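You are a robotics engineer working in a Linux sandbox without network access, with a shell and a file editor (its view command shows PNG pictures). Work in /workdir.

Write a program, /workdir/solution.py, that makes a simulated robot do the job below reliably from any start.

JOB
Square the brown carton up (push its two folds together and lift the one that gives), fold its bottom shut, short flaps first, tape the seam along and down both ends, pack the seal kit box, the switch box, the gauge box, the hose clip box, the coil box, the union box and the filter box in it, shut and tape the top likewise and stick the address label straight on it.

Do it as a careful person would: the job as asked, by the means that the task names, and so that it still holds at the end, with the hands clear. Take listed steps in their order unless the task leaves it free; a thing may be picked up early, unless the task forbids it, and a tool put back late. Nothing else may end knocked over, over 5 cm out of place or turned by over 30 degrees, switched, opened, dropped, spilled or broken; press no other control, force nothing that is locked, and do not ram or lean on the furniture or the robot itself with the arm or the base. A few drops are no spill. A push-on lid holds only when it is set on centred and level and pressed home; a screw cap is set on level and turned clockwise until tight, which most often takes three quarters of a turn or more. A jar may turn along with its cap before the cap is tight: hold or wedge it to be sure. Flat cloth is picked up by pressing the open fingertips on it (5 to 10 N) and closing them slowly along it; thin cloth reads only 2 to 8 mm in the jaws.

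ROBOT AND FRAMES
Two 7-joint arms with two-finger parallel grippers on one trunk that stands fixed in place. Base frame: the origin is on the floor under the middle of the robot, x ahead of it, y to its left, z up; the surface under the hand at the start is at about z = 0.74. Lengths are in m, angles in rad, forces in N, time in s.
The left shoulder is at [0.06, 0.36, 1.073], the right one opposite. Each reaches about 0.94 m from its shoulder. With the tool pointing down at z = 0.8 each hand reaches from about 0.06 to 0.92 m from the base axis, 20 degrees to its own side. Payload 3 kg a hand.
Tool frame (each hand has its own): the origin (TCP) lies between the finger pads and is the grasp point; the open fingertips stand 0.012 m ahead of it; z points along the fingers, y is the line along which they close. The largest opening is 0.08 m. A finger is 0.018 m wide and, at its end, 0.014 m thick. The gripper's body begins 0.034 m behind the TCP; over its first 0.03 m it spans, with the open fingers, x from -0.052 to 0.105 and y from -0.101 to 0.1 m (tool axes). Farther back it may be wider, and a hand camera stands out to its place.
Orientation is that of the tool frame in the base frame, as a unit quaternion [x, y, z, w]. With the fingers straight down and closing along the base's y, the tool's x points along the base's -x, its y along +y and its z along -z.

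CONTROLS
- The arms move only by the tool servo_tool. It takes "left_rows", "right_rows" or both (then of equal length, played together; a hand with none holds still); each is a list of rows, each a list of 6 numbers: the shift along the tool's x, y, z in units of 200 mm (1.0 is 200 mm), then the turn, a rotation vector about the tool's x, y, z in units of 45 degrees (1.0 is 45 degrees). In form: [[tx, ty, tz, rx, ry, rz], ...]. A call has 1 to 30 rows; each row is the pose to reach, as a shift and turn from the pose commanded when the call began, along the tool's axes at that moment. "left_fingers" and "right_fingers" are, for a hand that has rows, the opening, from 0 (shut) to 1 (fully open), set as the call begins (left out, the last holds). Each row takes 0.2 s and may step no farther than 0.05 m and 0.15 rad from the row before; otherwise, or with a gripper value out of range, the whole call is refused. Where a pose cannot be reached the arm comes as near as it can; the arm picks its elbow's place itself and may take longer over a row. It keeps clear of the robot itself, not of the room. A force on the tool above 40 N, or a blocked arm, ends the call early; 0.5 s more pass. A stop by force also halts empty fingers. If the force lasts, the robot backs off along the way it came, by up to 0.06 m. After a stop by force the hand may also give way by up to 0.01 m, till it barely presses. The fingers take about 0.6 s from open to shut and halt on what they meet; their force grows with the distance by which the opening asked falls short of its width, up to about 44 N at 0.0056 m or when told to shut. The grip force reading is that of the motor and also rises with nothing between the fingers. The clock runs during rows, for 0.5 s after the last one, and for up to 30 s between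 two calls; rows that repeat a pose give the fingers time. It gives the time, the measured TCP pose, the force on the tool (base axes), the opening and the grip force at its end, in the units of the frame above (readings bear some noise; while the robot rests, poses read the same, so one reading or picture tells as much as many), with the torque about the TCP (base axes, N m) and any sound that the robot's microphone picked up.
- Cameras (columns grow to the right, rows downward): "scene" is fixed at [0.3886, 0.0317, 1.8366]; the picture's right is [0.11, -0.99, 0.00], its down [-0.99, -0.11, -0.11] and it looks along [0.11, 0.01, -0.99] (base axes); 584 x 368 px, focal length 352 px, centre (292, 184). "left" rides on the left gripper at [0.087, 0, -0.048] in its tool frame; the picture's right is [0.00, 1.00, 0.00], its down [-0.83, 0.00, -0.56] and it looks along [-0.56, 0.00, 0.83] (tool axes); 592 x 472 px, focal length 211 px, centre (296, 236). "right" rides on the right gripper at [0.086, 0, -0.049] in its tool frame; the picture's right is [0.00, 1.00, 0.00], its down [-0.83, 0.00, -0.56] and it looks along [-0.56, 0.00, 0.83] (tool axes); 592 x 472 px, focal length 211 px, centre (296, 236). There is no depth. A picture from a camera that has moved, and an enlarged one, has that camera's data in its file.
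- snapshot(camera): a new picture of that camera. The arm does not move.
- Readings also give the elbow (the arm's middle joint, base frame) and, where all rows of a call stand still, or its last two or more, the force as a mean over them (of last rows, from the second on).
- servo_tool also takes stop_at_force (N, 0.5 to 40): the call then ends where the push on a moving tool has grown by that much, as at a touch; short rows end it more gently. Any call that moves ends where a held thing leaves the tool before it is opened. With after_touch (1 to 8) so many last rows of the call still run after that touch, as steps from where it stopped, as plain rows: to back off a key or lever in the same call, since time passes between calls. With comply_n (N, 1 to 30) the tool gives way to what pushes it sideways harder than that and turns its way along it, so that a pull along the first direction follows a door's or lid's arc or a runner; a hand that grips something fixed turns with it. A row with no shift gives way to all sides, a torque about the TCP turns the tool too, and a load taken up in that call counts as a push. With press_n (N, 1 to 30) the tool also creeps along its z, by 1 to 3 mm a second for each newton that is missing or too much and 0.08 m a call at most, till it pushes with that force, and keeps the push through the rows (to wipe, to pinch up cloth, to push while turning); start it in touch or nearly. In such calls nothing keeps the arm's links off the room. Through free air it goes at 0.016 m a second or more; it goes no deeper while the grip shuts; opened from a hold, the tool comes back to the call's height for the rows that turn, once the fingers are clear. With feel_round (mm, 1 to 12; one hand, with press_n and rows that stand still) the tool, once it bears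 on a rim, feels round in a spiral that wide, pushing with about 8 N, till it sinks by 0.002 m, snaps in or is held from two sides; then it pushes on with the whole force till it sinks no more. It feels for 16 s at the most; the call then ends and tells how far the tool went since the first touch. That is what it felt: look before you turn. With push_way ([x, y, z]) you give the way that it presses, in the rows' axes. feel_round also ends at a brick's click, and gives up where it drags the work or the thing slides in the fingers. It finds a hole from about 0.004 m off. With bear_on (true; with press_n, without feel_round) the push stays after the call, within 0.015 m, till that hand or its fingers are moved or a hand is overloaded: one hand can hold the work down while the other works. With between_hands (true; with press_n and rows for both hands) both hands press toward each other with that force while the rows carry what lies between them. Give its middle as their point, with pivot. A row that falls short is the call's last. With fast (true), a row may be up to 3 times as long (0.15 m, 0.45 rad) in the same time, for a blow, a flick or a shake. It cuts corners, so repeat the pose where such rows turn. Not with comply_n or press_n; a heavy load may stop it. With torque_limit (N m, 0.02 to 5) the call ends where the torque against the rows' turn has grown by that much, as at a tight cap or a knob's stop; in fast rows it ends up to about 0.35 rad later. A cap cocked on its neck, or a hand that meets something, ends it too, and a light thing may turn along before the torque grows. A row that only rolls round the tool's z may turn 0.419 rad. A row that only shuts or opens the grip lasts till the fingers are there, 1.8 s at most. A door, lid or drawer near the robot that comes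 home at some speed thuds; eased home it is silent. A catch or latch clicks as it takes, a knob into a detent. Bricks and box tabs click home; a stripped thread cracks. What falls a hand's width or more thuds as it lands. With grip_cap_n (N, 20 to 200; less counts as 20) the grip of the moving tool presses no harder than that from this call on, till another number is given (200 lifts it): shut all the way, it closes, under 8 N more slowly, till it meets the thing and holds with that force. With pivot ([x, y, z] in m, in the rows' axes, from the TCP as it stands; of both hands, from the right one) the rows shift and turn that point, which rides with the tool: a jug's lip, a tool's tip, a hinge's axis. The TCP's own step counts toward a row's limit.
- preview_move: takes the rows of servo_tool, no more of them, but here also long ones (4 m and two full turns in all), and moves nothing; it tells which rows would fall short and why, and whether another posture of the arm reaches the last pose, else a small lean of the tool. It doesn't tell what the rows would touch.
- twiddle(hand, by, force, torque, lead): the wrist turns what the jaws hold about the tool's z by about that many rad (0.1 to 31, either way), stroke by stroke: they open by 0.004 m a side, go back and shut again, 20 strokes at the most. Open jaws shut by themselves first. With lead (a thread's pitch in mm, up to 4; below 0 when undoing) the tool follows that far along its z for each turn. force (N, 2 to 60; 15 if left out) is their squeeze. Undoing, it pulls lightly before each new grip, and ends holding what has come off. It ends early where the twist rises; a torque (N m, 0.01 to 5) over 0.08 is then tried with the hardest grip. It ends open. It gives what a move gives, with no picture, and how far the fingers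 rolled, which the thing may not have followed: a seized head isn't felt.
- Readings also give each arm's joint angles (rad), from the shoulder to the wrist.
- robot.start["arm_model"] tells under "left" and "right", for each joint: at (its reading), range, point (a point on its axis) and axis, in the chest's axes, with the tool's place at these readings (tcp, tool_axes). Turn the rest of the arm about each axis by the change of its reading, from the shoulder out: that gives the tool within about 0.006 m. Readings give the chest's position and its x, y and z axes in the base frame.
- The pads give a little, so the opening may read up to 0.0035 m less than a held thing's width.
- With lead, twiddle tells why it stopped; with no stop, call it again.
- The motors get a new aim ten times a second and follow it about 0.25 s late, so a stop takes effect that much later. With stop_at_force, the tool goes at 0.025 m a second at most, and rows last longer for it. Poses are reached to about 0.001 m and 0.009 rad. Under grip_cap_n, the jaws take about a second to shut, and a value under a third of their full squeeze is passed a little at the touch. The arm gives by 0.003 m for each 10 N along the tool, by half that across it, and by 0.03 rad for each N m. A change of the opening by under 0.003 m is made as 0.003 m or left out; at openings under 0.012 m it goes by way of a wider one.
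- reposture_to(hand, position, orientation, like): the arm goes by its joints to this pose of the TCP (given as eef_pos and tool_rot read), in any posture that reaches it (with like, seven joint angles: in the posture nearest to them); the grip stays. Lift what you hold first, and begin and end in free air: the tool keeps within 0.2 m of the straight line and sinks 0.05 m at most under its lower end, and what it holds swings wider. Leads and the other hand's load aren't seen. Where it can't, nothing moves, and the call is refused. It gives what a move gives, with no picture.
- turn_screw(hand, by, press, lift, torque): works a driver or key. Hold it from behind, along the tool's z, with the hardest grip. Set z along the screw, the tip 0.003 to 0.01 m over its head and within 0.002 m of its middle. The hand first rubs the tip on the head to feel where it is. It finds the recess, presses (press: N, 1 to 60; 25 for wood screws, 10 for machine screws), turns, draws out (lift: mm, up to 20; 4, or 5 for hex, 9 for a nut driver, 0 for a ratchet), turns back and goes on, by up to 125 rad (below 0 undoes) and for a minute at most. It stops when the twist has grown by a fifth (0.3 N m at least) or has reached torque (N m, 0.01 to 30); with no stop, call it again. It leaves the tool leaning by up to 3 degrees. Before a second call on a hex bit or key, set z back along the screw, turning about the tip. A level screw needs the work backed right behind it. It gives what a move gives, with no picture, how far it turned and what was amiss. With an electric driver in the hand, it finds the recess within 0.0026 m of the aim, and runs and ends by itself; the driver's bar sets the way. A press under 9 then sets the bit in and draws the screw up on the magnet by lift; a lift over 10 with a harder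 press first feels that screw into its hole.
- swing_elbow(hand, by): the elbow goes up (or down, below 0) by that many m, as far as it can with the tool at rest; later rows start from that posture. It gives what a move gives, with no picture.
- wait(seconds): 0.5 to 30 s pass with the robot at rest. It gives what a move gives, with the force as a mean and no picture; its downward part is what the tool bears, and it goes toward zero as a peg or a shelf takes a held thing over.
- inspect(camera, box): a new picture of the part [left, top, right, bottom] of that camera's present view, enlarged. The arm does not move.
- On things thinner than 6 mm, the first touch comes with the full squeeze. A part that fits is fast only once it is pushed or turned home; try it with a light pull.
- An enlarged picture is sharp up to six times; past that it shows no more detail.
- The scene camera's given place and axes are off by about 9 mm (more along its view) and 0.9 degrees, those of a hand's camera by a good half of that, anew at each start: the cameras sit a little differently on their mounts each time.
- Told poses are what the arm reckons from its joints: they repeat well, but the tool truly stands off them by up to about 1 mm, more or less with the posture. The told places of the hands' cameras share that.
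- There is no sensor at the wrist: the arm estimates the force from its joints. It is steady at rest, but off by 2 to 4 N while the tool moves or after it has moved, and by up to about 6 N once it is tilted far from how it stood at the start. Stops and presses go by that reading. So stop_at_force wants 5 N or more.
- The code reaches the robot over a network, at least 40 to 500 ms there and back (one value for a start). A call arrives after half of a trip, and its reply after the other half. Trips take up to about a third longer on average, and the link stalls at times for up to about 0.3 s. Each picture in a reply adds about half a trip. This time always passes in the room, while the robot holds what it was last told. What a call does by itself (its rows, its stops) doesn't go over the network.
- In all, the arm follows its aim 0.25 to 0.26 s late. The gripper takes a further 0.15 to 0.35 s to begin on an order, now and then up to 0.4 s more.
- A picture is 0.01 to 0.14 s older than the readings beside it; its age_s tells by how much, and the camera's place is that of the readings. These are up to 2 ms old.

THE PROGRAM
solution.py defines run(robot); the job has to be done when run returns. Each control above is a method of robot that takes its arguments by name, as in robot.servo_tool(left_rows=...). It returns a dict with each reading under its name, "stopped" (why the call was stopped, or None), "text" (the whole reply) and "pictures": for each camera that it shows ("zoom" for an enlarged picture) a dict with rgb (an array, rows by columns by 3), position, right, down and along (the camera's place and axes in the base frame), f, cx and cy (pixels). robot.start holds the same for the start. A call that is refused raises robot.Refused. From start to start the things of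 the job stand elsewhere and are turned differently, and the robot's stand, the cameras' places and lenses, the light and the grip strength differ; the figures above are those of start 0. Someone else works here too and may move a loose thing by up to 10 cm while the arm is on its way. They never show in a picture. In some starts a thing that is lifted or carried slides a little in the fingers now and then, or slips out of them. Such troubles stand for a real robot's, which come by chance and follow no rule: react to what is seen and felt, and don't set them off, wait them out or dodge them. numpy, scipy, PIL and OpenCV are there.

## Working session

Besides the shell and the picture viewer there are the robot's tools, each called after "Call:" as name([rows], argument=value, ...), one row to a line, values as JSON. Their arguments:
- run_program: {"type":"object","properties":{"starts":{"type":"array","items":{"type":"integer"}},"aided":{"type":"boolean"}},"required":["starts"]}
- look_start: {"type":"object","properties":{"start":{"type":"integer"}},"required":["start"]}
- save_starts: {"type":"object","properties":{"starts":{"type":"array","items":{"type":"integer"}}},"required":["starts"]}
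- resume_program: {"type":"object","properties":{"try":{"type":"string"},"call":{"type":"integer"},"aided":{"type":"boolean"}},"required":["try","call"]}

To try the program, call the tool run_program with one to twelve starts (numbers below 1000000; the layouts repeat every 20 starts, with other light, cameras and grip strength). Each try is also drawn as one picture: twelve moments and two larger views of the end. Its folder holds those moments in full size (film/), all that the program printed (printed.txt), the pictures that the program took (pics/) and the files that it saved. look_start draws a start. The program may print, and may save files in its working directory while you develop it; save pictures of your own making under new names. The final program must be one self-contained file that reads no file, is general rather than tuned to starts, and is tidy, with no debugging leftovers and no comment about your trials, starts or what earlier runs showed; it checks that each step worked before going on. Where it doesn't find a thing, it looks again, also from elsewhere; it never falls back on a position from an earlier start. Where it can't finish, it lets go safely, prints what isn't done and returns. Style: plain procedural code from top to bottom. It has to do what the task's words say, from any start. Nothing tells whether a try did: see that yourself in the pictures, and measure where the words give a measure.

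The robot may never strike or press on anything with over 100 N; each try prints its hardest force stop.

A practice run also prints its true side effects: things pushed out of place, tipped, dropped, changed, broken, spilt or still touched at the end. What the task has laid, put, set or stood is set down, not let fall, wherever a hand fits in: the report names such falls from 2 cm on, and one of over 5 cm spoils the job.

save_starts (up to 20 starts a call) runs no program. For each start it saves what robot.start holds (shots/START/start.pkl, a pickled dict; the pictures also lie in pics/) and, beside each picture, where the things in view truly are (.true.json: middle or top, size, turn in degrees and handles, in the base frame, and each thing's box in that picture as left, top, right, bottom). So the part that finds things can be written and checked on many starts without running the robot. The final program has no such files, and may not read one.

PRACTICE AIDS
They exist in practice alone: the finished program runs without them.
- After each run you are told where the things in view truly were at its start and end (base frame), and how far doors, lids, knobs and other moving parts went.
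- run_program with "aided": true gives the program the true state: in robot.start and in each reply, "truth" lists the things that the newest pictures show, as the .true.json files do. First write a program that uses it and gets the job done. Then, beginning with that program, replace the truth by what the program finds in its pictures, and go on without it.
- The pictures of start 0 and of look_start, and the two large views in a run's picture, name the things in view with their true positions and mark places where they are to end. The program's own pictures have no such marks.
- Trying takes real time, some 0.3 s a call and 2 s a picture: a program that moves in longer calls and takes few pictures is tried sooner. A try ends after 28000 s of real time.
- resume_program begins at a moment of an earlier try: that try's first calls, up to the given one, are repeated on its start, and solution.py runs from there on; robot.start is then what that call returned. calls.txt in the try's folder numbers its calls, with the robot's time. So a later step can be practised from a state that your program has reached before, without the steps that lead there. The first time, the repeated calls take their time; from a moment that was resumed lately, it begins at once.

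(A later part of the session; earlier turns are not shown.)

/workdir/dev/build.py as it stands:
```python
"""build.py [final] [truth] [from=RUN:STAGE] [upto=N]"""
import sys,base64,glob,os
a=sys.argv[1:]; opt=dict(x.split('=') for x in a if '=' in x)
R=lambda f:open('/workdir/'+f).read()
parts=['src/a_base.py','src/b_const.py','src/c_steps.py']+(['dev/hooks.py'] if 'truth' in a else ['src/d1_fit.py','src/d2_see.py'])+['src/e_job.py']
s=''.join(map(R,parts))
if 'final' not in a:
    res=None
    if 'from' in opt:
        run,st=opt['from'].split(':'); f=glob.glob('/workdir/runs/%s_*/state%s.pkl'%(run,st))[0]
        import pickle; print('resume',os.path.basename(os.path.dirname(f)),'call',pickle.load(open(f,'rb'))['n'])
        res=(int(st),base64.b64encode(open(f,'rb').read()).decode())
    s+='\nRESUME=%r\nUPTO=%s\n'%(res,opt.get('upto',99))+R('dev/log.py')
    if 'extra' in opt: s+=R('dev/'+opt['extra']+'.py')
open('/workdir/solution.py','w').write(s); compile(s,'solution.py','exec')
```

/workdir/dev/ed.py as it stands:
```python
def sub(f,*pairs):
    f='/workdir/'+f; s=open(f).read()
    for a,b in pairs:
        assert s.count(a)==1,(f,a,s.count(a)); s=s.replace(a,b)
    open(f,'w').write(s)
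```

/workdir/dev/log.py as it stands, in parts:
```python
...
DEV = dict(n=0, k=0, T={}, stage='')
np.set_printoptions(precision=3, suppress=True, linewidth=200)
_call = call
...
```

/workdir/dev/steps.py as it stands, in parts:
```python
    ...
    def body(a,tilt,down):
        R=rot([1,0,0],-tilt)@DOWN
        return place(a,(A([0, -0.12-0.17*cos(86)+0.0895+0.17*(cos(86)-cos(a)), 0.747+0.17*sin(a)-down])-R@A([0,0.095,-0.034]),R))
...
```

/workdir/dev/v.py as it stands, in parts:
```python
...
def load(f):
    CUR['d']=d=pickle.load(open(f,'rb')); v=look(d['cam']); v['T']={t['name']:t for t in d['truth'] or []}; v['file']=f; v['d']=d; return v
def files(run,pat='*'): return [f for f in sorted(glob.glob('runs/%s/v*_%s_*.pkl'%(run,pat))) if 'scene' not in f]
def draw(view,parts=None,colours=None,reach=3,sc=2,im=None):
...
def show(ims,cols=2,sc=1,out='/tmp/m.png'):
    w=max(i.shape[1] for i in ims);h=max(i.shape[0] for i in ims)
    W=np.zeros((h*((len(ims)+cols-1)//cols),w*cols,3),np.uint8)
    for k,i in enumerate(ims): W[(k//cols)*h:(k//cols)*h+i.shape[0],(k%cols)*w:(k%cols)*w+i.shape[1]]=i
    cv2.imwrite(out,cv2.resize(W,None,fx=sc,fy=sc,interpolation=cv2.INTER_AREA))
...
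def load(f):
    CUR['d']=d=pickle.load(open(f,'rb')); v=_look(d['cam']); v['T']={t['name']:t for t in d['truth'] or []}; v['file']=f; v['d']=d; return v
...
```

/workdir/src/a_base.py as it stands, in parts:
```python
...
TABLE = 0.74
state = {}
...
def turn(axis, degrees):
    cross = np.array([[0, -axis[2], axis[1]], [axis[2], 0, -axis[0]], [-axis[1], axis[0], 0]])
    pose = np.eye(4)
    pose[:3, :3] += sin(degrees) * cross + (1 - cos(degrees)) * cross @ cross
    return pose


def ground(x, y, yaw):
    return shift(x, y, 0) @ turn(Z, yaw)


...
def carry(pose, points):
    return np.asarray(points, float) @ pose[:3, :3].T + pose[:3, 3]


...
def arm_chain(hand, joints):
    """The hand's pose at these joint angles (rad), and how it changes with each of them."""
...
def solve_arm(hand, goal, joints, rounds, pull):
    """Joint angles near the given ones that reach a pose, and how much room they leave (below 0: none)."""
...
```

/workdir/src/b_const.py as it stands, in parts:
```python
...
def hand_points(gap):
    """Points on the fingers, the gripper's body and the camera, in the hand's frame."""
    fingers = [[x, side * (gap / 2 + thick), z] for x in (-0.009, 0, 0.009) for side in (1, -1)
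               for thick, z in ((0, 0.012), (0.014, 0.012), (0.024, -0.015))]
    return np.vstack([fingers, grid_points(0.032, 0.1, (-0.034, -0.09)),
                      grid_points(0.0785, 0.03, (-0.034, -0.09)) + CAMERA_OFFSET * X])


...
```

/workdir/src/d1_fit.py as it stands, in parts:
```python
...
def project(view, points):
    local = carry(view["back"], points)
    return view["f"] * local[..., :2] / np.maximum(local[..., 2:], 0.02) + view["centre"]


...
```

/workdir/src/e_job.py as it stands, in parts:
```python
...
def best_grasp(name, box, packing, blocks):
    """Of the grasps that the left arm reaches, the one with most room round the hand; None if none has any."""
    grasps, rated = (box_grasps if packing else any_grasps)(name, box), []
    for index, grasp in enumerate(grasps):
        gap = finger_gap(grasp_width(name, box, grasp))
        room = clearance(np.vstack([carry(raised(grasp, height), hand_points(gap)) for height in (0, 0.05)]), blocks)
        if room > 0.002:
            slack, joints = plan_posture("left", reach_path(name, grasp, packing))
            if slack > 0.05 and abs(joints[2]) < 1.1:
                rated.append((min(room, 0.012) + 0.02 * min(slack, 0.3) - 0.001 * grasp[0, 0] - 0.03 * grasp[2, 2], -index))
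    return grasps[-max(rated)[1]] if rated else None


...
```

```bash
cd /workdir && python3 - <<'EOF'
exec(open('dev/ed.py').read())
sub('src/e_job.py',('''            if slack > 0.05 and abs(joints[2]) < 1.1:''','''            if slack > 0.07 and abs(solve_arm("left", grasp, joints, 8, 0.1)[0][2]) < 1.1:'''))
EOF
(timeout 570 python3 dev/dry.py 11 1 10 7 > /tmp/dryA.txt 2>&1 &  timeout 570 python3 dev/dry.py 18 13 5 2 > /tmp/dryB.txt 2>&1; wait); cat /tmp/dryA.txt /tmp/dryB.txt | sed 's/  */ /g; s/ spot.*//' | cut -c1-200 | tr '\n' ' ' | sed 's/layout/\nlayout/g'; python3 dev/build.py
```

```text
layout 11  aside seal kit box [ 0.35 0.32 -45. ] [ 0.56 0.35 -45. ] False  aside hose clip box [ 0.65 -0.04 90. ] [ 0.43 0.41 90. ] False 
layout 1  aside coil box [ 0.33 0.29 -174. ] [ 0.38 0.38 -174. ] False 
layout 10  aside hose clip box [ 0.61 -0.04 -54. ] [ 0.46 0.32 -54. ] False 
layout 7  aside hose clip box [ 0.79 0.03 -22. ] [ 0.62 0.3 -22. ] False 
layout 18 
layout 13  aside seal kit box [ 0.31 0.32 115. ] [ 0.38 0.15 115. ] False  aside switch box [ 0.41 0.38 -92. ] [ 0.46 0.44 -92. ] False 
layout 5  aside filter box [ 0.35 0.25 71. ] [ 0.41 0.21 71. ] False 
layout 2  aside union box [ 0.8 -0.03 -156. ] [ 0.47 0.3 -156. ] False 
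```

```bash
cd /workdir && python3 - <<'EOF'
exec(open('dev/ed.py').read())
sub('dev/log.py',("np.set_printoptions(precision=3","""import builtins
def print(*a, **k):
    with open('log.txt', 'a') as f: builtins.print(*a, file=f)
    if str(a[0]).startswith(('While', 'Stopped', 'The carton', '== end')): builtins.print(*[str(x)[:170] for x in a])
np.set_printoptions(precision=3"""))
EOF
python3 dev/build.py
```

```text
(no output)
```

Call:
run_program(starts=[0,1,10,7], aided=true)

```text
start 0: the program ran to its end; ended at 1026 s after 478 calls; force stops 0; side effects: none; picture: runs/079_start0/film.png
truly, at the start (base frame, m): brown carton middle [0.652, -0.065, 0.742], turned -94.0 degrees; seal kit box middle [0.443, 0.169, 0.752], turned -18.0 degrees; brown carton inside top [0.607, -0.062, 0.828], turned -94.0 degrees; switch box middle [0.538, 0.248, 0.754], turned -83.0 degrees; gauge box middle [0.777, 0.175, 0.758], turned -63.0 degrees; hose clip box middle [0.668, 0.28, 0.755], turned 91.0 degrees; coil box middle [0.683, 0.135, 0.76], turned -132.0 degrees; union box middle [0.581, 0.135, 0.753], turned 176.0 degrees; filter box middle [0.459, 0.08, 0.759], turned -101.0 degrees; address label middle [0.816, -0.339, 0.815], turned -92.0 degrees; brown carton back bottom flap middle [0.547, -0.228, 0.752], turned to 0.0 degrees (shut 90.0, open 0.0); brown carton back wall middle [0.64, -0.234, 0.752], turned to 178.0 degrees (shut 90.0, open 0.0); brown carton front bottom flap middle [0.558, -0.058, 0.742], turned to 0.0 degrees (shut 90.0, open 0.0); brown carton back top flap middle [0.734, -0.241, 0.752], turned to 0.0 degrees (shut 90.0, open 0.0); brown carton left bottom flap middle [0.565, -0.023, 0.749], turned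 to 0.0 degrees (shut 90.0, open 0.0); brown carton left wall middle [0.654, -0.03, 0.749], turned to 2.0 degrees (shut 90.0, open 0.0)
truly, at the end (base frame, m): brown carton middle [0.481, -0.164, 0.792], turned 165.0 degrees; address label middle [0.499, -0.12, 0.845], turned -105.0 degrees; brown carton front top flap middle [0.492, -0.122, 0.843], turned to 90.0 degrees (shut 90.0, open 0.0); brown carton back top flap middle [0.512, -0.037, 0.843], turned to 90.0 degrees (shut 90.0, open 0.0); brown carton right top flap middle [0.426, -0.059, 0.839], turned to 89.7 degrees (shut 90.0, open 0.0); brown carton back wall middle [0.523, 0.005, 0.792], turned to 90.9 degrees (shut 90.0, open 0.0); brown carton left top flap middle [0.578, -0.1, 0.839], turned to 89.7 degrees (shut 90.0, open 0.0); brown carton right wall middle [0.384, -0.048, 0.792], turned to 89.1 degrees (shut 90.0, open 0.0)
truly, parts that move: brown carton back bottom flap turns from 90 (shut) to 0 (open) degrees: 0 at the start, 0 to 90.3 on the way, 90 at the end; brown carton back wall turns from 90 (shut) to 0 (open) degrees: 178 at the start, 45 to 178 on the way, 90.9 at the end; brown carton front bottom flap turns from 90 (shut) to 0 (open) degrees: 0 at the start, 0 to 90.3 on the way, 90 at the end; brown carton back top flap turns from 90 (shut) to 0 (open) degrees: 0 at the start, 0 to 90.3 on the way, 90 at the end; brown carton left bottom flap turns from 90 (shut) to 0 (open) degrees: 0 at the start, 0 to 148.2 on the way, 89.7 at the end; brown carton left wall turns from 90 (shut) to 0 (open) degrees: 2 at the start, 2 to 135 on the way, 89.1 at the end; brown carton front top flap turns from 90 (shut) to 0 (open) degrees: 0 at the start, -0.7 to 90.3 on the way, 90 at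 the end; brown carton left top flap turns from 90 (shut) to 0 (open) degrees: 0 at the start, 0 to 106.8 on the way, 89.7 at the end
While trying to pack the gauge box: stopped in row 6 (left hand): the held thing left the tool; the commanded pose is now the measured one.
While trying to pack the gauge box: the gauge box is no longer where it was seen.
The carton is packed, taped and labelled.
== end: call 478 t=1025

start 1: the program ran to its end; ended at 509 s after 270 calls; force stops 8, the hardest at 40 N; side effects: none; picture: runs/079_start1/film.png
truly, at the start (base frame, m): brown carton middle [0.503, -0.036, 0.742], turned -105.0 degrees; seal kit box middle [0.502, 0.355, 0.752], turned 0.0 degrees; brown carton inside top [0.46, -0.024, 0.828], turned -105.0 degrees; switch box middle [0.323, 0.167, 0.754], turned 148.0 degrees; gauge box middle [0.664, 0.155, 0.758], turned 162.0 degrees; hose clip box middle [0.496, 0.222, 0.755], turned -80.0 degrees; coil box middle [0.328, 0.295, 0.76], turned -174.0 degrees; union box middle [0.6, 0.339, 0.753], turned -118.0 degrees; filter box middle [0.402, 0.265, 0.759], turned -173.0 degrees; address label middle [0.707, -0.284, 0.815], turned -75.0 degrees; brown carton left wall middle [0.512, -0.002, 0.749], turned to 2.0 degrees (shut 90.0, open 0.0); brown carton left bottom flap middle [0.425, 0.021, 0.749], turned to 0.0 degrees (shut 90.0, open 0.0); brown carton front bottom flap middle [0.413, -0.012, 0.742], turned to 0.0 degrees (shut 90.0, open 0.0); brown carton back wall middle [0.46, -0.2, 0.752], turned to 178.0 degrees (shut 90.0, open 0.0); brown carton left top flap middle [0.599, -0.025, 0.749], turned to 0.0 degrees (shut 90.0, open 0.0); brown carton front top flap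 middle [0.594, -0.06, 0.742], turned to 0.0 degrees (shut 90.0, open 0.0)
truly, at the end (base frame, m): brown carton middle [0.513, -0.059, 0.876], turned -149.0 degrees; seal kit box middle [0.502, 0.355, 0.752], turned 0.0 degrees; switch box middle [0.323, 0.167, 0.754], turned 148.0 degrees; gauge box middle [0.664, 0.155, 0.758], turned 162.0 degrees; hose clip box middle [0.496, 0.222, 0.755], turned -80.0 degrees; coil box middle [0.408, 0.408, 0.76], turned -176.0 degrees; union box middle [0.6, 0.339, 0.753], turned -118.0 degrees; filter box middle [0.402, 0.265, 0.759], turned -173.0 degrees; address label middle [0.707, -0.284, 0.815], turned -75.0 degrees; brown carton front bottom flap middle [0.531, -0.089, 0.953], turned to 53.4 degrees (shut 90.0, open 0.0); brown carton right bottom flap middle [0.492, -0.172, 0.924], turned to 89.6 degrees (shut 90.0, open 0.0); brown carton right wall middle [0.456, -0.196, 0.876], turned to 91.3 degrees (shut 90.0, open 0.0); brown carton back bottom flap middle [0.589, -0.176, 0.953], turned to 53.1 degrees (shut 90.0, open 0.0); brown carton left bottom flap middle [0.627, -0.092, 0.924], turned to 88.9 degrees (shut 90.0, open 0.0); blue tape gun middle [0.479, -0.458, 0.769], turned 4.0 degrees; brown carton back wall middle [0.606, -0.205, 0.876], turned to 88.7 degrees (shut 90.0, open 0.0)
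truly, parts that move: brown carton left wall turns from 90 (shut) to 0 (open) degrees: 2 at the start, 2 to 134.6 on the way, 91.7 at the end; brown carton left bottom flap turns from 90 (shut) to 0 (open) degrees: 0 at the start, 0 to 146.1 on the way, 88.9 at the end; brown carton front bottom flap turns from 90 (shut) to 0 (open) degrees: 0 at the start, 0 to 90.3 on the way, 53.4 at the end; brown carton back wall turns from 90 (shut) to 0 (open) degrees: 178 at the start, 45.4 to 178 on the way, 88.7 at the end; brown carton left top flap turns from 90 (shut) to 0 (open) degrees: 0 at the start, 0 to 0 on the way, -0 at the end; brown carton front top flap turns from 90 (shut) to 0 (open) degrees: 0 at the start, -0.5 to 0.8 on the way, 0.1 at the end; brown carton back bottom flap turns from 90 (shut) to 0 (open) degrees: 0 at the start, 0 to 89.8 on the way, 53.1 at the end; brown carton back top flap turns from 90 (shut) to 0 (open) degrees: 0 at the start, 0 to 1.4 on the way, 1.4 at the end
While trying to tape the bottom: stopped in row 13 (left hand): the force on the tool passed its limit at 40 N (the readings are from after the stop); the commanded pose 
While trying to tape the bottom: stopped in row 13 (left hand): the force on the tool passed its limit at 40 N (the readings are from after the stop); the commanded pose 
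While trying to tape the bottom: stopped in row 20 (left hand): the force on the tool passed its limit at 40 N (the readings are from after the stop); the commanded pose 
While trying to tape the bottom: stopped in row 14 (left hand): the force on the tool passed its limit at 40 N (the readings are from after the stop); the commanded pose 
While trying to tape the bottom: stopped in row 19 (left hand): the force on the tool passed its limit at 40 N (the readings are from after the stop); the commanded pose 
Stopped: could not tape the bottom. Not done: taping the bottom, turning the carton over, packing the boxes, folding the top shut, taping the top, sticking the label on.
== end: call 270 t=509

start 10: the program ran to its end; ended at 1355 s after 658 calls; force stops 4, the hardest at 50 N; side effects: none; picture: runs/079_start10/film.png
truly, at the start (base frame, m): brown carton middle [0.399, -0.126, 0.742], turned -70.0 degrees; seal kit box middle [0.504, 0.106, 0.752], turned 100.0 degrees; brown carton inside top [0.358, -0.141, 0.828], turned -70.0 degrees; switch box middle [0.55, 0.254, 0.754], turned 35.0 degrees; gauge box middle [0.38, 0.094, 0.758], turned -170.0 degrees; hose clip box middle [0.609, -0.038, 0.755], turned -54.0 degrees; coil box middle [0.645, 0.188, 0.76], turned -86.0 degrees; union box middle [0.596, 0.089, 0.753], turned 96.0 degrees; filter box middle [0.395, 0.205, 0.759], turned -151.0 degrees; address label middle [0.798, -0.362, 0.815], turned -125.0 degrees; brown carton back top flap middle [0.546, -0.253, 0.752], turned to 0.0 degrees (shut 90.0, open 0.0); brown carton back wall middle [0.458, -0.285, 0.752], turned to 178.0 degrees (shut 90.0, open 0.0); leaflet middle [0.822, 0.022, 0.873], turned -93.0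 degrees; brown carton left top flap middle [0.472, -0.062, 0.749], turned to 0.0 degrees (shut 90.0, open 0.0); label feeder middle [0.819, -0.376, 0.777], turned -125.0 degrees; brown carton front top flap middle [0.488, -0.093, 0.742], turned to 0.0 degrees (shut 90.0, open 0.0)
truly, at the end (base frame, m): brown carton inside top [0.62, -0.348, 0.828], turned 149.0 degrees; address label middle [0.798, -0.362, 0.815], turned -125.0 degrees; brown carton back wall middle [0.595, -0.386, 0.915], turned to 90.7 degrees (shut 90.0, open 0.0); brown carton back top flap middle [0.555, -0.452, 0.882], turned to 51.6 degrees (shut 90.0, open 0.0); brown carton right wall middle [0.491, -0.323, 0.829], turned to 89.3 degrees (shut 90.0, open 0.0); brown carton right top flap middle [0.503, -0.387, 0.829], turned to 87.9 degrees (shut 90.0, open 0.0); brown carton back bottom flap middle [0.621, -0.342, 0.872], turned to 90.0 degrees (shut 90.0, open 0.0); brown carton right bottom flap middle [0.553, -0.305, 0.829], turned to 89.7 degrees (shut 90.0, open 0.0); brown carton front bottom flap middle [0.623, -0.343, 0.785], turned to 90.0 degrees (shut 90.0, open 0.0)
truly, parts that move: brown carton back top flap turns from 90 (shut) to 0 (open) degrees: 0 at the start, 0 to 90.1 on the way, 51.6 at the end; brown carton back wall turns from 90 (shut) to 0 (open) degrees: 178 at the start, 45.8 to 178 on the way, 90.7 at the end; brown carton left top flap turns from 90 (shut) to 0 (open) degrees: 0 at the start, 0 to 106.7 on the way, 87 at the end; brown carton front top flap turns from 90 (shut) to 0 (open) degrees: 0 at the start, -6.4 to 90 on the way, 0.1 at the end; brown carton back bottom flap turns from 90 (shut) to 0 (open) degrees: 0 at the start, 0 to 90.3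 on the way, 90 at the end; brown carton front bottom flap turns from 90 (shut) to 0 (open) degrees: 0 at the start, -0.1 to 90.3 on the way, 90 at the end; brown carton left bottom flap turns from 90 (shut) to 0 (open) degrees: 0 at the start, 0 to 145.9 on the way, 89.7 at the end; brown carton left wall turns from 90 (shut) to 0 (open) degrees: 2 at the start, 2 to 134.3 on the way, 89.3 at the end
uare the carton up: stopped in row 20 (left hand): the force on the tool passed its limit at 40 N (the readings are from after the stop); the commanded 
While trying to square the carton up: stopped in row 4 (right hand): the force on the tool passed its limit at 50 N (the readings are from after the stop); the commanded 
While trying to tape the top: stopped in row 4 (right hand): the arm was blocked (hand on something outside); the commanded pose is now the measured one.
While trying to bring the carton into place: the left arm cannot reach its place.
While trying to bring the carton into place: the left arm cannot reach its place.
While trying to bring the carton into place: the left arm cannot reach its place.
While trying to bring the carton into place: the left arm cannot reach its place.
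While trying to bring the carton into place: the left arm cannot reach its place.
While trying to tape the top: could not bring the carton into place.
While trying to bring the carton into place: the left arm cannot reach its place.
While trying to bring the carton into place: the left arm cannot reach its place.
While trying to bring the carton into place: the left arm cannot reach its place.
While trying to bring the carton into place: the left arm cannot reach its place.
While trying to bring the carton into place: the left arm cannot reach its place.
While trying to tape the top: could not bring the carton into place.
While trying to bring the carton into place: the left arm cannot reach its place.
While trying to bring the carton into place: the left arm cannot reach its place.
While trying to bring the carton into place: the left arm cannot reach its place.
While trying to bring the carton into place: the left arm cannot reach its place.
While trying to bring the carton into place: the left arm cannot reach its place.
While trying to tape the top: could not bring the carton into place.
While trying to bring the carton into place: the left arm cannot reach its place.
While trying to bring the carton into place: the left arm cannot reach its place.
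While trying to bring the carton into place: the left arm cannot reach its place.
While trying to bring the carton into place: the left arm cannot reach its place.
While trying to bring the carton into place: the left arm cannot reach its place.
While trying to tape the top: could not bring the carton into place.
Stopped: could not tape the top. Not done: taping the top, sticking the label on.
== end: call 658 t=1355

start 7: the program ran to its end; ended at 1000 s after 475 calls; force stops 1, the hardest at 40 N; side effects: none; picture: runs/079_start7/film.png
truly, at the start (base frame, m): brown carton middle [0.61, 0.035, 0.742], turned -90.0 degrees; seal kit box middle [0.517, 0.361, 0.752], turned 54.0 degrees; brown carton inside top [0.565, 0.035, 0.828], turned -90.0 degrees; switch box middle [0.808, 0.252, 0.754], turned 173.0 degrees; gauge box middle [0.794, 0.349, 0.758], turned 11.0 degrees; hose clip box middle [0.794, 0.027, 0.755], turned -22.0 degrees; coil box middle [0.695, 0.207, 0.76], turned -157.0 degrees; union box middle [0.68, 0.434, 0.753], turned 171.0 degrees; filter box middle [0.552, 0.209, 0.759], turned -67.0 degrees; address label middle [0.84, -0.25, 0.815], turned -90.0 degrees; brown carton back top flap middle [0.704, -0.135, 0.752], turned to 0.0 degrees (shut 90.0, open 0.0); brown carton back wall middle [0.61, -0.135, 0.752], turned to 178.0 degrees (shut 90.0, open 0.0); brown carton back bottom flap middle [0.516, -0.135, 0.752], turned to 0.0 degrees (shut 90.0, open 0.0); blue tape gun middle [0.629, -0.403, 0.769], turned 5.0 degrees; label feeder middle [0.866, -0.25, 0.777], turned -90.0 degrees; brown carton left bottom flap middle [0.52, 0.07, 0.749], turned to 0.0 degrees (shut 90.0, open 0.0)
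truly, at the end (base frame, m): brown carton middle [0.519, -0.165, 0.792], turned 165.0 degrees; address label middle [0.533, -0.124, 0.845], turned -105.0 degrees; brown carton front top flap middle [0.53, -0.123, 0.843], turned to 90.0 degrees (shut 90.0, open 0.0); brown carton back top flap middle [0.551, -0.038, 0.843], turned to 90.0 degrees (shut 90.0, open 0.0); brown carton right top flap middle [0.465, -0.06, 0.839], turned to 89.7 degrees (shut 90.0, open 0.0); brown carton back wall middle [0.562, 0.003, 0.792], turned to 90.8 degrees (shut 90.0, open 0.0); brown carton left top flap middle [0.617, -0.102, 0.839], turned to 89.7 degrees (shut 90.0, open 0.0); brown carton right wall middle [0.423, -0.049, 0.792], turned to 89.2 degrees (shut 90.0, open 0.0); blue tape gun middle [0.63, -0.406, 0.769], turned 5.0 degrees
truly, parts that move: brown carton back top flap turns from 90 (shut) to 0 (open) degrees: 0 at the start, 0 to 90.3 on the way, 90 at the end; brown carton back wall turns from 90 (shut) to 0 (open) degrees: 178 at the start, 45.7 to 178 on the way, 90.8 at the end; brown carton back bottom flap turns from 90 (shut) to 0 (open) degrees: 0 at the start, 0 to 90.3 on the way, 90 at the end; brown carton left bottom flap turns from 90 (shut) to 0 (open) degrees: 0 at the start, 0 to 147.4 on the way, 89.7 at the end; brown carton front top flap turns from 90 (shut) to 0 (open) degrees: 0 at the start, -0.4 to 90.3 on the way, 90 at the end; brown carton left top flap turns from 90 (shut) to 0 (open) degrees: 0 at the start, 0 to 108 on the way, 89.7 at the end; brown carton front bottom flap turns from 90 (shut) to 0 (open) degrees: 0 at the start, -0.1 to 90.3 on the way, 90 at the end; brown carton left wall turns from 90 (shut) to 0 (open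) degrees: 2 at the start, 2 to 90.2 on the way, 89.2 at the end
While trying to square the carton up: stopped in row 18 (left hand): the force on the tool passed its limit at 40 N (the readings are from after the stop); the commanded 
The carton is packed, taped and labelled.
== end: call 475 t=999
```

```bash
cd /workdir; cat > dev/lg.sh <<'EOF'
#!/bin/bash
# lg.sh RUN from_pattern nlines
sed 's/  */ /g; s/servo_tool: stopped in//; s/the force on the tool passed its limit at/LIMIT/; s/(the readings are from.\{0,40\} L \[/L [/; s/the force on the tool changed by as much as was asked; the commanded/touch/' /workdir/runs/$1/log.txt | grep -v '^While' | grep -A${3:-999} -m1 "${2:-stage 0}" | cut -c1-${4:-200}
EOF
chmod +x dev/lg.sh; dev/lg.sh 079_start1 'stage 0' 32; echo; dev/lg.sh 079_start10 'stage 0' 14; dev/lg.sh 079_start10 'stage 8' 18; echo; dev/lg.sh 079_start7 'stage 2' 4
```

```text
== stage 0 looking the table over: call 0 t=0
 table 0.2720000000000001 0.596000000000001 0.7800000000000005 spot (0.48, -0.146981046568528)
== stage 1 making room: call 26 t=32
 coil box [0.328 0.294 5.574] err [-0.3 -0.6] -0.4
== stage 2 squaring the carton up: call 37 t=55
 carton lying [ 0.48 -0.152 -0.365] rack 88.6 [ 0. -0. 1. 0.] share 0.94 err [-0.7 -0.7] -0.4
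== stage 3 standing it bottom up: call 55 t=115
 carton bottom up [ 0.481 -0.149 89.986] rack 90.5 [-2. 0. -1. 1.] share 0.85 err [87.5 -2. ] -0.0
== stage 4 folding the bottom shut: call 68 t=142
 carton bottom up [ 0.484 -0.149 89.722] rack 89.6 [57. 89. -1. 1.] share 0.94 err [87.8 -1.2] -0.3
 carton bottom up [ 0.544 -0.146 28.508] rack 89.1 [90. 46. -0. -1.] share 0.87 err [ 40.5 -78.2] 0.5
 carton bottom up [ 0.545 -0.151 28.406] rack 89.4 [90. 88. 51. 52.] share 0.93 err [ 41.2 -78.6] -0.6
== stage 5 taping the bottom: call 111 t=250
 gun [ 0.387 -0.478 4.952] err [ 0.3 -0.1] -0.0
 call 125 t=272  row 13 (left hand): LIMIT 40 N L [0.4838, -0.1835, 0.9489] [-0.2, 2.6, 5.1] R [0.5758, -0.2795, 1.0212] [1.4, -8.1, -3.4]
 call 132 t=286  row 5 (right hand): touch L [0.3902, 0.1232, 1.16] [3.1, -1.0, -0.1] R [0.4418, -0.4749, 0.768] [-2.0, -1.3, -0.4]
 carton bottom up [ 0.553 -0.146 28.398] rack 90.4 [90. 85. 54. 54.] share 0.95 err [ 42.6 -77.4] -0.6
 gun [ 0.387 -0.479 4.479] err [-0.2 -0.4] -0.5
 call 153 t=316  row 13 (left hand): LIMIT 40 N L [0.491, -0.1802, 0.9484] [0.3, -0.2, 7.3] R [0.5751, -0.2861, 1.0112] [0.0, -4.4, -6.3]
 call 160 t=330  row 5 (right hand): touch L [0.39, 0.1232, 1.1602] [1.2, 0.6, -0.6] R [0.4383, -0.4787, 0.7696] [-0.9, -0.5, 4.8]
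 carton bottom up [ 0.56 -0.14 29.75] rack 90.6 [90. 90. 54. 55.] share 0.92 err [ 44.4 -76.8] -0.2
 gun [ 0.385 -0.483 4.164] err [-0.3 0.1] 0.2
 call 181 t=362  row 20 (left hand): LIMIT 40 N L [0.5013, -0.1721, 0.95] [-0.1, 0.3, 5.5] R [0.5914, -0.2647, 1.0287] [0.4, -5.9, -5.5]
 call 184 t=366  row 8 (right hand): LIMIT 40 N L [0.5003, -0.1692, 1.013] [-1.5, 1.5, 0.1] R [0.5923, -0.268, 1.0603] [-0.8, -5.9, -5.2]
 call 187 t=373  row 5 (right hand): touch L [0.5002, -0.1694, 1.0126] [1.5, -0.8, -0.3] R [0.4388, -0.4783, 0.7698] [-0.3, 0.2, -2.2]
 carton bottom up [ 0.569 -0.133 31.215] rack 91.4 [90. 88. 54. 55.] share 0.91 err [ 47.5 -74.6] 0.2
 carton bottom up [ 0.545 -0.148 27.644] rack 91.3 [90. 84. 54. 55.] share 0.90 err [ 42. -77.5] -0.4
 gun [ 0.386 -0.482 4.072] err [ 0. -0.3] 0.1
 call 224 t=436  row 14 (left hand): LIMIT 40 N L [0.4843, -0.1793, 0.9484] [1.0, -0.1, 7.6] R [0.5854, -0.2718, 1.0202] [0.6, -6.5, -5.0]
 call 227 t=441  row 8 (right hand): LIMIT 40 N L [0.4795, -0.1763, 1.0253] [0.8, -0.5, -0.8] R [0.5869, -0.2748, 1.0561] [1.0, -6.0, -4.5]
 call 230 t=448  row 5 (right hand): touch L [0.4796, -0.1767, 1.0236] [1.0, -0.8, -1.2] R [0.4386, -0.4775, 0.7701] [-0.4, -2.3, -2.5]
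 carton bottom up [ 0.552 -0.141 29.08 ] rack 91.5 [90. 88. 54. 55.] share 0.91 err [ 44.5 -76.5] 0.1
 gun [ 0.385 -0.482 3.913] err [ 0.3 -0.7] -0.1

== stage 0 looking the table over: call 0 t=0
 table 0.2720000000000001 0.5000000000000009 0.7280000000000004 spot (0.48, -0.18)
== stage 1 making room: call 26 t=33
 hose clip box [ 0.606 -0.037 125.158] err [-2.7 0.7] -0.8
== stage 2 squaring the carton up: call 37 t=60
 call 44 force left 28 at [0.3554, -0.0055, 0.7524]
 call 45 t=77  row 16 (left hand): LIMIT 40 N L [0.3839, -0.0137, 0.7526] [-4.9, 5.4, 5.0] R [0.4916, -0.4062, 0.8413] [2.0, -2.9, 0.9]
 carton lying [ 0.423 -0.144 14.81 ] rack 2.4 [0. 0. 0. 1.] share 0.98 err [-0.6 -0.8] -0.2
 call 60 force left 27 at [0.393, -0.02, 0.7525]
 call 61 t=106  row 17 (left hand): LIMIT 40 N L [0.4117, -0.0257, 0.753] [-1.1, 1.8, 1.2] R [0.4913, -0.4247, 0.8423] [0.7, -1.8, 1.1]
 carton lying [ 0.438 -0.156 11.193] rack 3.1 [0. 0. 1. 0.] share 0.99 err [ 14. -13.] -3.8
 call 76 force left 27 at [0.4146, -0.0301, 0.7526]
 call 77 t=137  row 20 (left hand): LIMIT 40 N L [0.4398, -0.0379, 0.7523] [-1.7, 1.5, 1.5] R [0.4851, -0.421, 0.87] [1.6, -0.3, 1.8]
 carton lying [ 0.455 -0.177 6.391] rack 3.8 [0. 0. 1. 2.] share 0.98 err [-0.8 -0.5] 0.4
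 call 91 t=161  row 4 (right hand): LIMIT 50 N L [0.4408, -0.0432, 0.7762] [0.0, -1.0, -1.2] R [0.496, -0.4845, 0.7991] [1.0, 2.3, 4.8]
== stage 8 folding the top shut: call 375 t=772
 carton upright [ 0.48 -0.083 -88.923] rack 90.6 [ 1. -1. 1. 0.] share 0.96 err [-86.2 -2.4] 0.1
 carton upright [ 0.48 -0.083 -89.121] rack 90.7 [90. 90. 0. -1.] share 0.95 err [-87. -2.5] -0.1
 carton upright [ 0.542 -0.081 29.029] rack 90.3 [90. 65. -0. -0.] share 0.89 err [-43.1 75.2] 0.0
 carton upright [ 0.545 -0.088 32.812] rack 90.8 [89. 88. 51. 54.] share 0.81 err [-47.8 72.5] -0.2
== stage 9 taping the top: call 427 t=908
 gun [ 0.398 -0.595 5.128] err [0.8 0.2] 0.1
 call 444 t=937  row 4 (right hand): the arm was blocked (hand on something outside); the commanded pose i L [0.479, -0.1326, 0.8601] [-1.8, -0.7, 5.7] R [0.7146, 0.0197, 1.035] [0.6, 0.2, -3.7]
 call 453 t=961  row 5 (right hand): touch L [0.3898, 0.1899, 1.16] [-0.9, -0.6, -0.4] R [0.4519, -0.5893, 0.7682] [0.8, 0.2, -0.9]
 wide search upright 0.23
 wide search upright 0.22
 wide search upright 0.21
 wide search upright 0.37
 wide search upright 0.66
 carton upright [ 0.579 -0.419 -31.112] rack 91.9 [12. 76. 5. 44.] share 0.66 err [-16.8 -31.8] -0.1
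 wide search upright 0.19
 wide search upright 0.22
 wide search upright 0.65
 wide search upright 0.65

== stage 2 squaring the carton up: call 37 t=63
 call 45 t=81  row 18 (left hand): LIMIT 40 N L [0.5862, 0.1174, 0.7526] [-1.7, 3.3, 0.2] R [0.5866, -0.2776, 0.8596] [0.1, -2.3, 1.7]
 carton lying [ 0.591 -0.021 -0.917] rack 2.7 [ 1. -1. 1. 1.] share 0.99 err [-18.8 -55.6] -0.9
 carton lying [ 0.541 -0.102 -0.687] rack 88.6 [-1. -0. 0. -1.] share 0.90 err [0.2 0.2] 0.3
== stage 3 standing it bottom up: call 71 t=157
```

```bash
cd /workdir && ls runs/079_start10/v4[2-5]* runs/079_start10/v0[3-9]* | xargs -n1 basename | tr '\n' ' '; sed -n 428,456p runs/079_start10/calls.txt | tr '\n' ';'; cat dev/pv.py
```

```text
v037_seebox_left.pkl v041_confirmcarton_left.pkl v042_confirmcarton_right.pkl v052_seecarton_left.pkl v053_seecarton_right.pkl v057_confirmcarton_left.pkl v058_confirmcarton_right.pkl v068_seecarton_left.pkl v069_seecarton_right.pkl v073_confirmcarton_left.pkl v074_confirmcarton_right.pkl v084_seecarton_left.pkl v085_seecarton_right.pkl v089_confirmcarton_left.pkl v090_confirmcarton_right.pkl v098_seecarton_left.pkl v099_seecarton_right.pkl v426_seecarton_left.pkl v427_seecarton_right.pkl v429_confirmcarton_left.pkl v430_confirmcarton_right.pkl v433_seegun_right.pkl v435_confirmgun_right.pkl v439_stage_right.pkl v443_seeguntilt_right.pkl v459_seecarton_left.pkl 428 911.6 s reposture_to;429 911.7 s snapshot;430 911.9 s snapshot;431 916.4 s servo_tool;432 918.2 s reposture_to;433 918.3 s snapshot;434 919.9 s servo_tool;435 920.0 s snapshot;436 921.4 s servo_tool;437 923.4 s servo_tool;438 925.4 s servo_tool;439 925.5 s snapshot;440 926.9 s servo_tool;441 933.6 s servo_tool;442 935.6 s servo_tool;443 935.8 s snapshot;444 937.2 s servo_tool;445 938.6 s servo_tool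;446 940.0 s servo_tool;447 944.2 s servo_tool;448 946.0 s servo_tool;449 948.7 s reposture_to;450 955.3 s servo_tool;451 958.1 s servo_tool;452 958.9 s servo_tool;453 960.7 s servo_tool;454 963.3 s servo_tool;455 965.3 s servo_tool;456 967.0 s servo_tool;"""pv.py out cols scale pkl... : montage of logged pictures"""
import sys,pickle,cv2,numpy as np,os
out,cols,sc=sys.argv[1],int(sys.argv[2]),float(sys.argv[3]); ims=[]
for f in sys.argv[4:]:
    d=pickle.load(open(f,'rb')); im=cv2.imdecode(d['png'],1)
    im=cv2.resize(im,None,fx=sc,fy=sc,interpolation=cv2.INTER_AREA if sc<1 else cv2.INTER_CUBIC)
    cv2.putText(im,f.split('/')[-2]+' '+os.path.basename(f)[:-4],(3,13),0,0.42,(0,255,255),1); ims.append(im)
w=max(i.shape[1] for i in ims);h=max(i.shape[0] for i in ims)
W=np.zeros((h*((len(ims)+cols-1)//cols),w*cols,3),np.uint8)
for k,i in enumerate(ims): W[(k//cols)*h:(k//cols)*h+i.shape[0],(k%cols)*w:(k%cols)*w+i.shape[1]]=i
cv2.imwrite(out,W); print(W.shape)
```

```bash
cd /workdir && python3 dev/pv.py /tmp/m.png 3 0.75 runs/079_start10/v041* runs/079_start10/v042* runs/079_start10/v089*left* runs/079_start10/v090* runs/079_start10/v443* runs/079_start10/v459*; dev/lg.sh 079_start10 'call 91 ' 8
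```

```text
(708, 1332, 3)
 call 91 t=161  row 4 (right hand): LIMIT 50 N L [0.4408, -0.0432, 0.7762] [0.0, -1.0, -1.2] R [0.496, -0.4845, 0.7991] [1.0, 2.3, 4.8]
 carton lying [ 0.455 -0.177 6.391] rack 3.7 [ 0. -0. 1. 2.] share 1.00 err [-0.7 -0.2] 0.4
 call 106 force left 28 at [0.443, -0.0492, 0.7526]
 carton lying [ 0.479 -0.181 0.512] rack 88.6 [-0. -1. 2. 0.] share 0.88 err [-1.2 0.5] -0.5
== stage 3 standing it bottom up: call 117 t=236
 carton bottom up [ 0.481 -0.181 89.825] rack 90.9 [-3. 2. -1. 1.] share 0.86 err [87. -1.1] -0.2
== stage 4 folding the bottom shut: call 130 t=263
 carton bottom up [ 0.483 -0.181 89.638] rack 89.9 [90. 70. -1. 1.] share 0.92 err [88.2 -0.2] -0.4
 carton bottom up [ 0.544 -0.179 28.775] rack 88.9 [90. 56. 0. 0.] share 0.87 err [ 40.8 -76.9] -0.2
```

View /tmp/m.png

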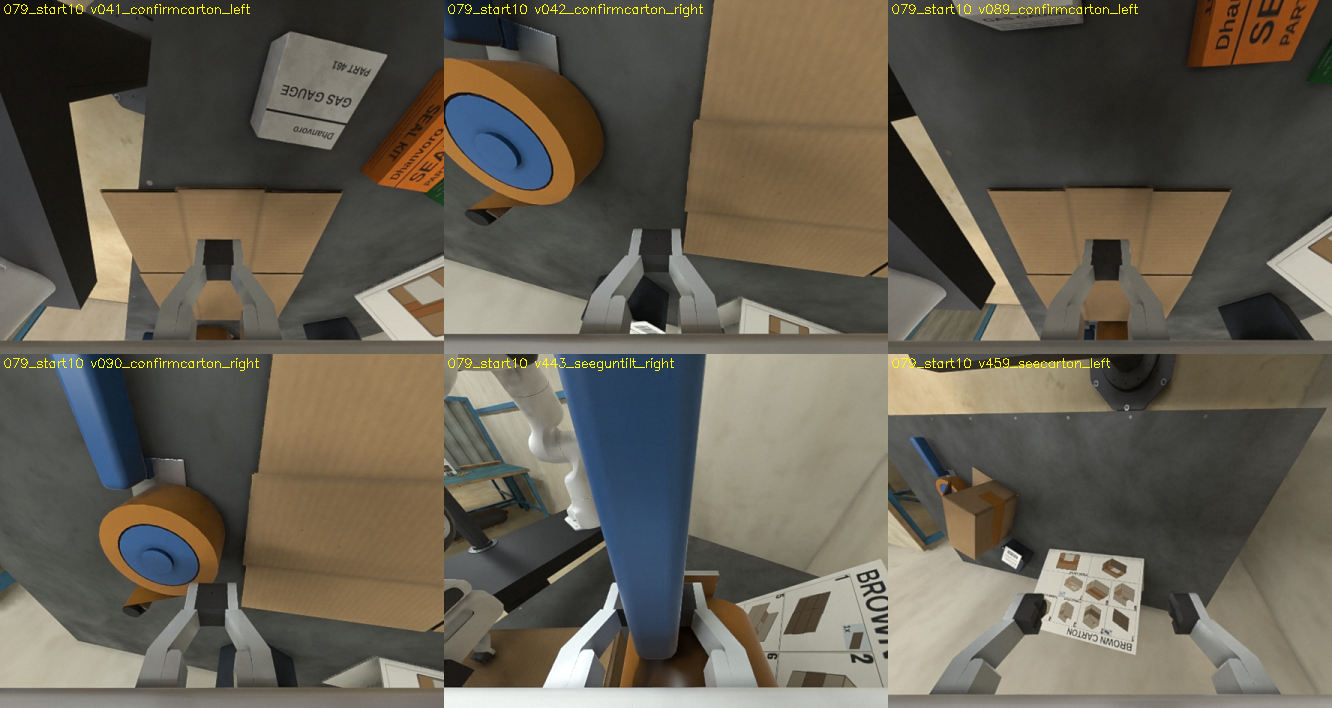

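```bash
cd /workdir && cat > solution.py <<'EOF'
import numpy as np, cv2
def run(robot):
    r=robot.start
    print(r['right_eef_pos'],r['right_joint angles'],r['right_elbow'])
    for k in range(3):
        r=robot.servo_tool(right_rows=[[-0.012*(i+1),0,0,0,0,0] for i in range(5)])
        print(r['right_eef_pos'],r['right_ft_force'],r['stopped'])
        if r['stopped']: break
    for c in ('scene','left'):
        p=robot.snapshot(camera=c)['pictures'][c]; cv2.imwrite('z_%s.png'%c,p['rgb'][...,::-1])
    print([t for t in robot.snapshot(camera='left')['truth'] if t['name']=='leaflet'])
EOF
```

```text
(no output)
```

Call:
resume_program(try="079_start10", call=443, aided=true)

```text
start 10: the program ran to its end; ended at 941 s after 6 calls; force stops 4, the hardest at 50 N; side effects: spares carton back top is still touched; spares carton front top is still touched; pk gun is still touched; pk leaflet is still touched; picture: runs/080_start10/film.png
truly, at the start (base frame, m): brown carton middle [0.399, -0.126, 0.742], turned -70.0 degrees; seal kit box middle [0.504, 0.106, 0.752], turned 100.0 degrees; brown carton inside top [0.358, -0.141, 0.828], turned -70.0 degrees; switch box middle [0.55, 0.254, 0.754], turned 35.0 degrees; gauge box middle [0.38, 0.094, 0.758], turned -170.0 degrees; hose clip box middle [0.609, -0.038, 0.755], turned -54.0 degrees; coil box middle [0.645, 0.188, 0.76], turned -86.0 degrees; union box middle [0.596, 0.089, 0.753], turned 96.0 degrees; filter box middle [0.395, 0.205, 0.759], turned -151.0 degrees; address label middle [0.798, -0.362, 0.815], turned -125.0 degrees; brown carton back top flap middle [0.546, -0.253, 0.752], turned to 0.0 degrees (shut 90.0, open 0.0); brown carton back wall middle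 [0.458, -0.285, 0.752], turned to 178.0 degrees (shut 90.0, open 0.0); leaflet middle [0.822, 0.022, 0.873], turned -93.0 degrees; brown carton left top flap middle [0.472, -0.062, 0.749], turned to 0.0 degrees (shut 90.0, open 0.0); label feeder middle [0.819, -0.376, 0.777], turned -125.0 degrees; brown carton front top flap middle [0.488, -0.093, 0.742], turned to 0.0 degrees (shut 90.0, open 0.0)
truly, at the end (base frame, m): brown carton middle [0.593, -0.16, 0.792], turned -147.0 degrees; address label middle [0.798, -0.362, 0.815], turned -125.0 degrees; brown carton right top flap middle [0.479, -0.13, 0.839], turned to 89.7 degrees (shut 90.0, open 0.0); blue tape gun middle [0.732, 0.027, 0.998], turned -107.0 degrees; brown carton right wall middle [0.443, -0.154, 0.792], turned to 89.3 degrees (shut 90.0, open 0.0); brown carton back top flap middle [0.521, -0.051, 0.843], turned to 90.0 degrees (shut 90.0, open 0.0); brown carton front top flap middle [0.57, -0.124, 0.843], turned to 89.4 degrees (shut 90.0, open 0.0); brown carton back wall middle [0.497, -0.015, 0.792], turned to 90.7 degrees (shut 90.0, open 0.0); brown carton left top flap middle [0.611, -0.045, 0.839], turned to 89.7 degrees (shut 90.0, open 0.0); brown carton left wall middle [0.647, -0.021, 0.792], turned to 89.3 degrees (shut 90.0, open 0.0); leaflet middle [0.822, 0.021, 0.873], turned -93.0 degrees; label feeder middle [0.819, -0.376, 0.777], turned -125.0 degrees
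truly, parts that move: brown carton back top flap turns from 90 (shut) to 0 (open) degrees: 0 at the start, -0.1 to 90.1 on the way, 90 at the end; brown carton back wall turns from 90 (shut) to 0 (open) degrees: 178 at the start, 45.8 to 178 on the way, 90.7 at the end; brown carton left top flap turns from 90 (shut) to 0 (open) degrees: 0 at the start, 0 to 106.7 on the way, 89.7 at the end; brown carton front top flap turns from 90 (shut) to 0 (open) degrees: 0 at the start, -0.3 to 90 on the way, 89.4 at the end; brown carton back bottom flap turns from 90 (shut) to 0 (open) degrees: 0 at the start, 0 to 90.3 on the way, 90 at the end; brown carton front bottom flap turns from 90 (shut) to 0 (open) degrees: 0 at the start, -0.1 to 90.3 on the way, 90 at the end; brown carton left bottom flap turns from 90 (shut) to 0 (open) degrees: 0 at the start, 0 to 145.9 on the way, 89.7 at the end; brown carton left wall turns from 90 (shut) to 0 (open) degrees: 2 at the start, 2 to 134.3 on the way, 89.3 at the end
[0.7176, 0.0217, 1.0599] [0.086, 1.218, 0.41, 0.667, 1.108, 1.785, 1.332] [0.379, -0.3, 1.111]
[0.7167, 0.0219, 1.0476] [0.0, 0.2, -3.3] None
[0.7168, 0.0214, 1.0393] [0.8, 0.1, -3.0] None
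[0.7169, 0.0208, 1.0366] [0.5, 0.4, -2.3] None
[{'name': 'leaflet', 'centre': [0.822, 0.021, 0.873], 'size': [0.42, 0.193, 0.265], 'yaw': -93.0, 'tilt': 0, 'foot_top_z': [0.74, 1.006]}]
```

```bash
cd /workdir && python3 - <<'EOF'
import cv2,numpy as np
a=[cv2.imread('runs/080_start10/z_%s.png'%c) for c in('scene','left')]
f=cv2.imread('runs/080_start10/film.png'); print(f.shape)
import glob
g=cv2.imread(sorted(glob.glob('runs/080_start10/film/*'))[-1]); print(g.shape)
h=472; a.append(g)
a=[cv2.resize(i,None,fx=h/i.shape[0],fy=h/i.shape[0]) for i in a]
cv2.imwrite('/tmp/m.png',np.hstack(a[1:]))
EOF
```

```text
(1000, 1280, 3)
(400, 640, 3)
```

View /tmp/m.png

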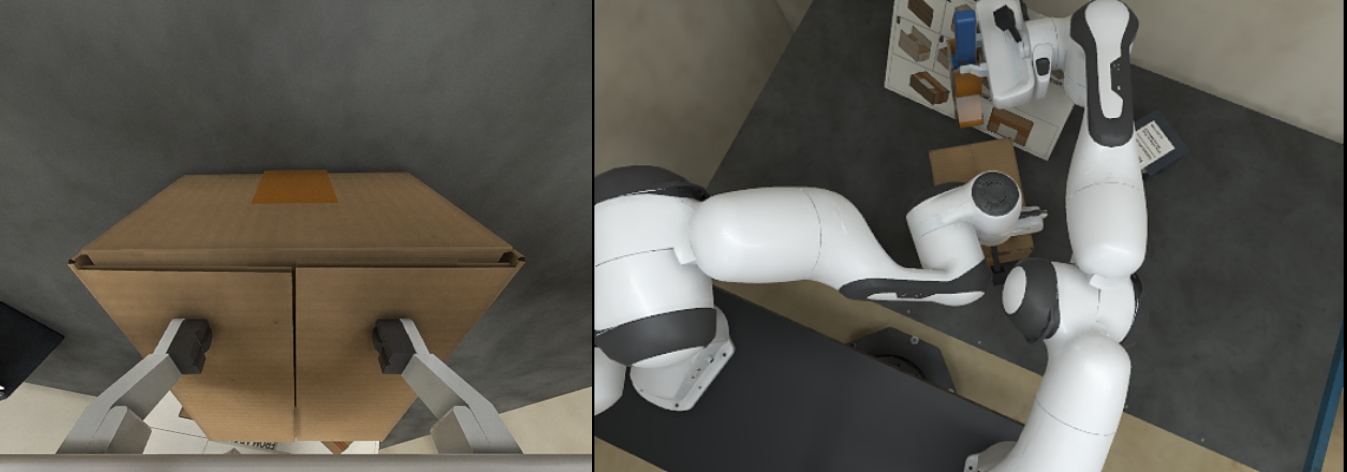

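```bash
cd /workdir && cat > dev/body.py <<'EOF'
def link_frames(hand,q):
    model,pose=state['arms'][hand],state['chest']; out=[]
    for point,axis,change in zip(model['point'],model['axis'],q-model['at']):
        out.append((carry(pose,point),pose[:3,:3]@axis))
        s=turn(axis,np.degrees(change)); s[:3,3]=point-s[:3,:3]@point; pose=pose@s
    return out
def spheres(hand,q):
    F=link_frames(hand,q); P=arm_chain(hand,q)[0]; z=P[:3,2]; t=P[:3,3]
    w=F[5][0]+F[5][1]*((F[4][0]-F[5][0])@F[5][1]); a=t-z*((t-w)@z)
    S=[(t-z*d,0.048) for d in (0.12,0.16)]+[(a,0.05),(a-0.03*z,0.048),((a+w)/2,0.055),(w,0.058),(w+0.04*F[5][1],0.05),(w-0.04*F[5][1],0.05)]
    S+=[(w+(F[3][0]-w)*k,0.06) for k in (0.25,0.5,0.75,1)]
    return S
def leaflet_gap(p,foot,ylo):
    """distance from the wedge-shaped stand"""
    s=np.clip((p[0]-foot)*0.589+(p[2]-TABLE)*0.808,0,0.328)
    d=np.hypot(p[0]-foot-0.589*s,p[2]-TABLE-0.808*s)*(1 if (p[2]-TABLE)*0.589>(p[0]-foot)*0.808 or s>=0.328 else 0)
    return np.hypot(d,max(0,ylo-p[1]))
EOF
cat > /tmp/t.py <<'EOF'
exec(open('/workdir/dev/o.py').read()); exec(open('/workdir/dev/body.py').read())
q=np.array([0.086,1.218,0.41,0.667,1.108,1.785,1.332]); P=arm_chain('right',q)[0]; print(P[:3,3])
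P[2,3]=1.0366; q=solve_arm('right',P,q,3,0)[0]
np.set_printoptions(precision=3)
for p,r in spheres('right',q): print(p,r,round(leaflet_gap(p,0.73,-0.19)-r,3))
print(min(leaflet_gap(p,0.73,-0.19) for p in carry(P,hand_points(0.022))))
EOF
python3 /tmp/t.py
```

```text
[0.72 0.02 1.06]
[ 0.782 -0.079  1.037] 0.048 0.085
[ 0.803 -0.112  1.038] 0.048 0.068
[ 0.829 -0.152  1.038] 0.05 0.046
[ 0.845 -0.177  1.038] 0.048 0.035
[ 0.793 -0.175  1.051] 0.055 0.077
[ 0.758 -0.197  1.063] 0.058 0.11
[ 0.767 -0.191  1.102] 0.05 0.133
[ 0.748 -0.204  1.025] 0.05 0.104
[ 0.663 -0.222  1.072] 0.06 0.192
[ 0.569 -0.248  1.081] 0.06 0.276
[ 0.474 -0.273  1.09 ] 0.06 0.361
[ 0.38  -0.298  1.099] 0.06 0.446
0.05798405750016691
```

```bash
cd /workdir && cat > /tmp/t.py <<'EOF'
exec(open('/workdir/dev/v.py').read())
ims=[]
L=ground(0.822,0.021,-3)
for f in files('079_start10')[:26]:
    v=load(f)
    if f.split('/')[-1][:4] in sys.argv[1:]:
        im=draw(v,sc=1)
        for pts,c in (([[-0.0965,-.21,.74],[-0.0965,.21,.74],[0.0965,.21,1.006],[0.0965,-.21,1.006]],(0,0,255)),):
            p=project(v,carry(L,pts)); cv2.polylines(im,[np.int32(p)],True,c,1)
        ims.append(im)
show(ims,2)
print([f.split('/')[-1][:-4] for f in files('079_start10')[:14]])
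EOF
python3 /tmp/t.py v002 v004 v006 v010 v014 v018
```

```text
['v002_calibrate_left', 'v004_calibrate_right', 'v006_calibrate_left', 'v008_calibrate_left', 'v010_calibrate_left', 'v012_calibrate_left', 'v014_calibrate_right', 'v016_calibrate_right', 'v018_calibrate_right', 'v020_calibrate_right', 'v021_stage_left', 'v022_stage_right', 'v024_stage_left', 'v025_seegun_right']
```

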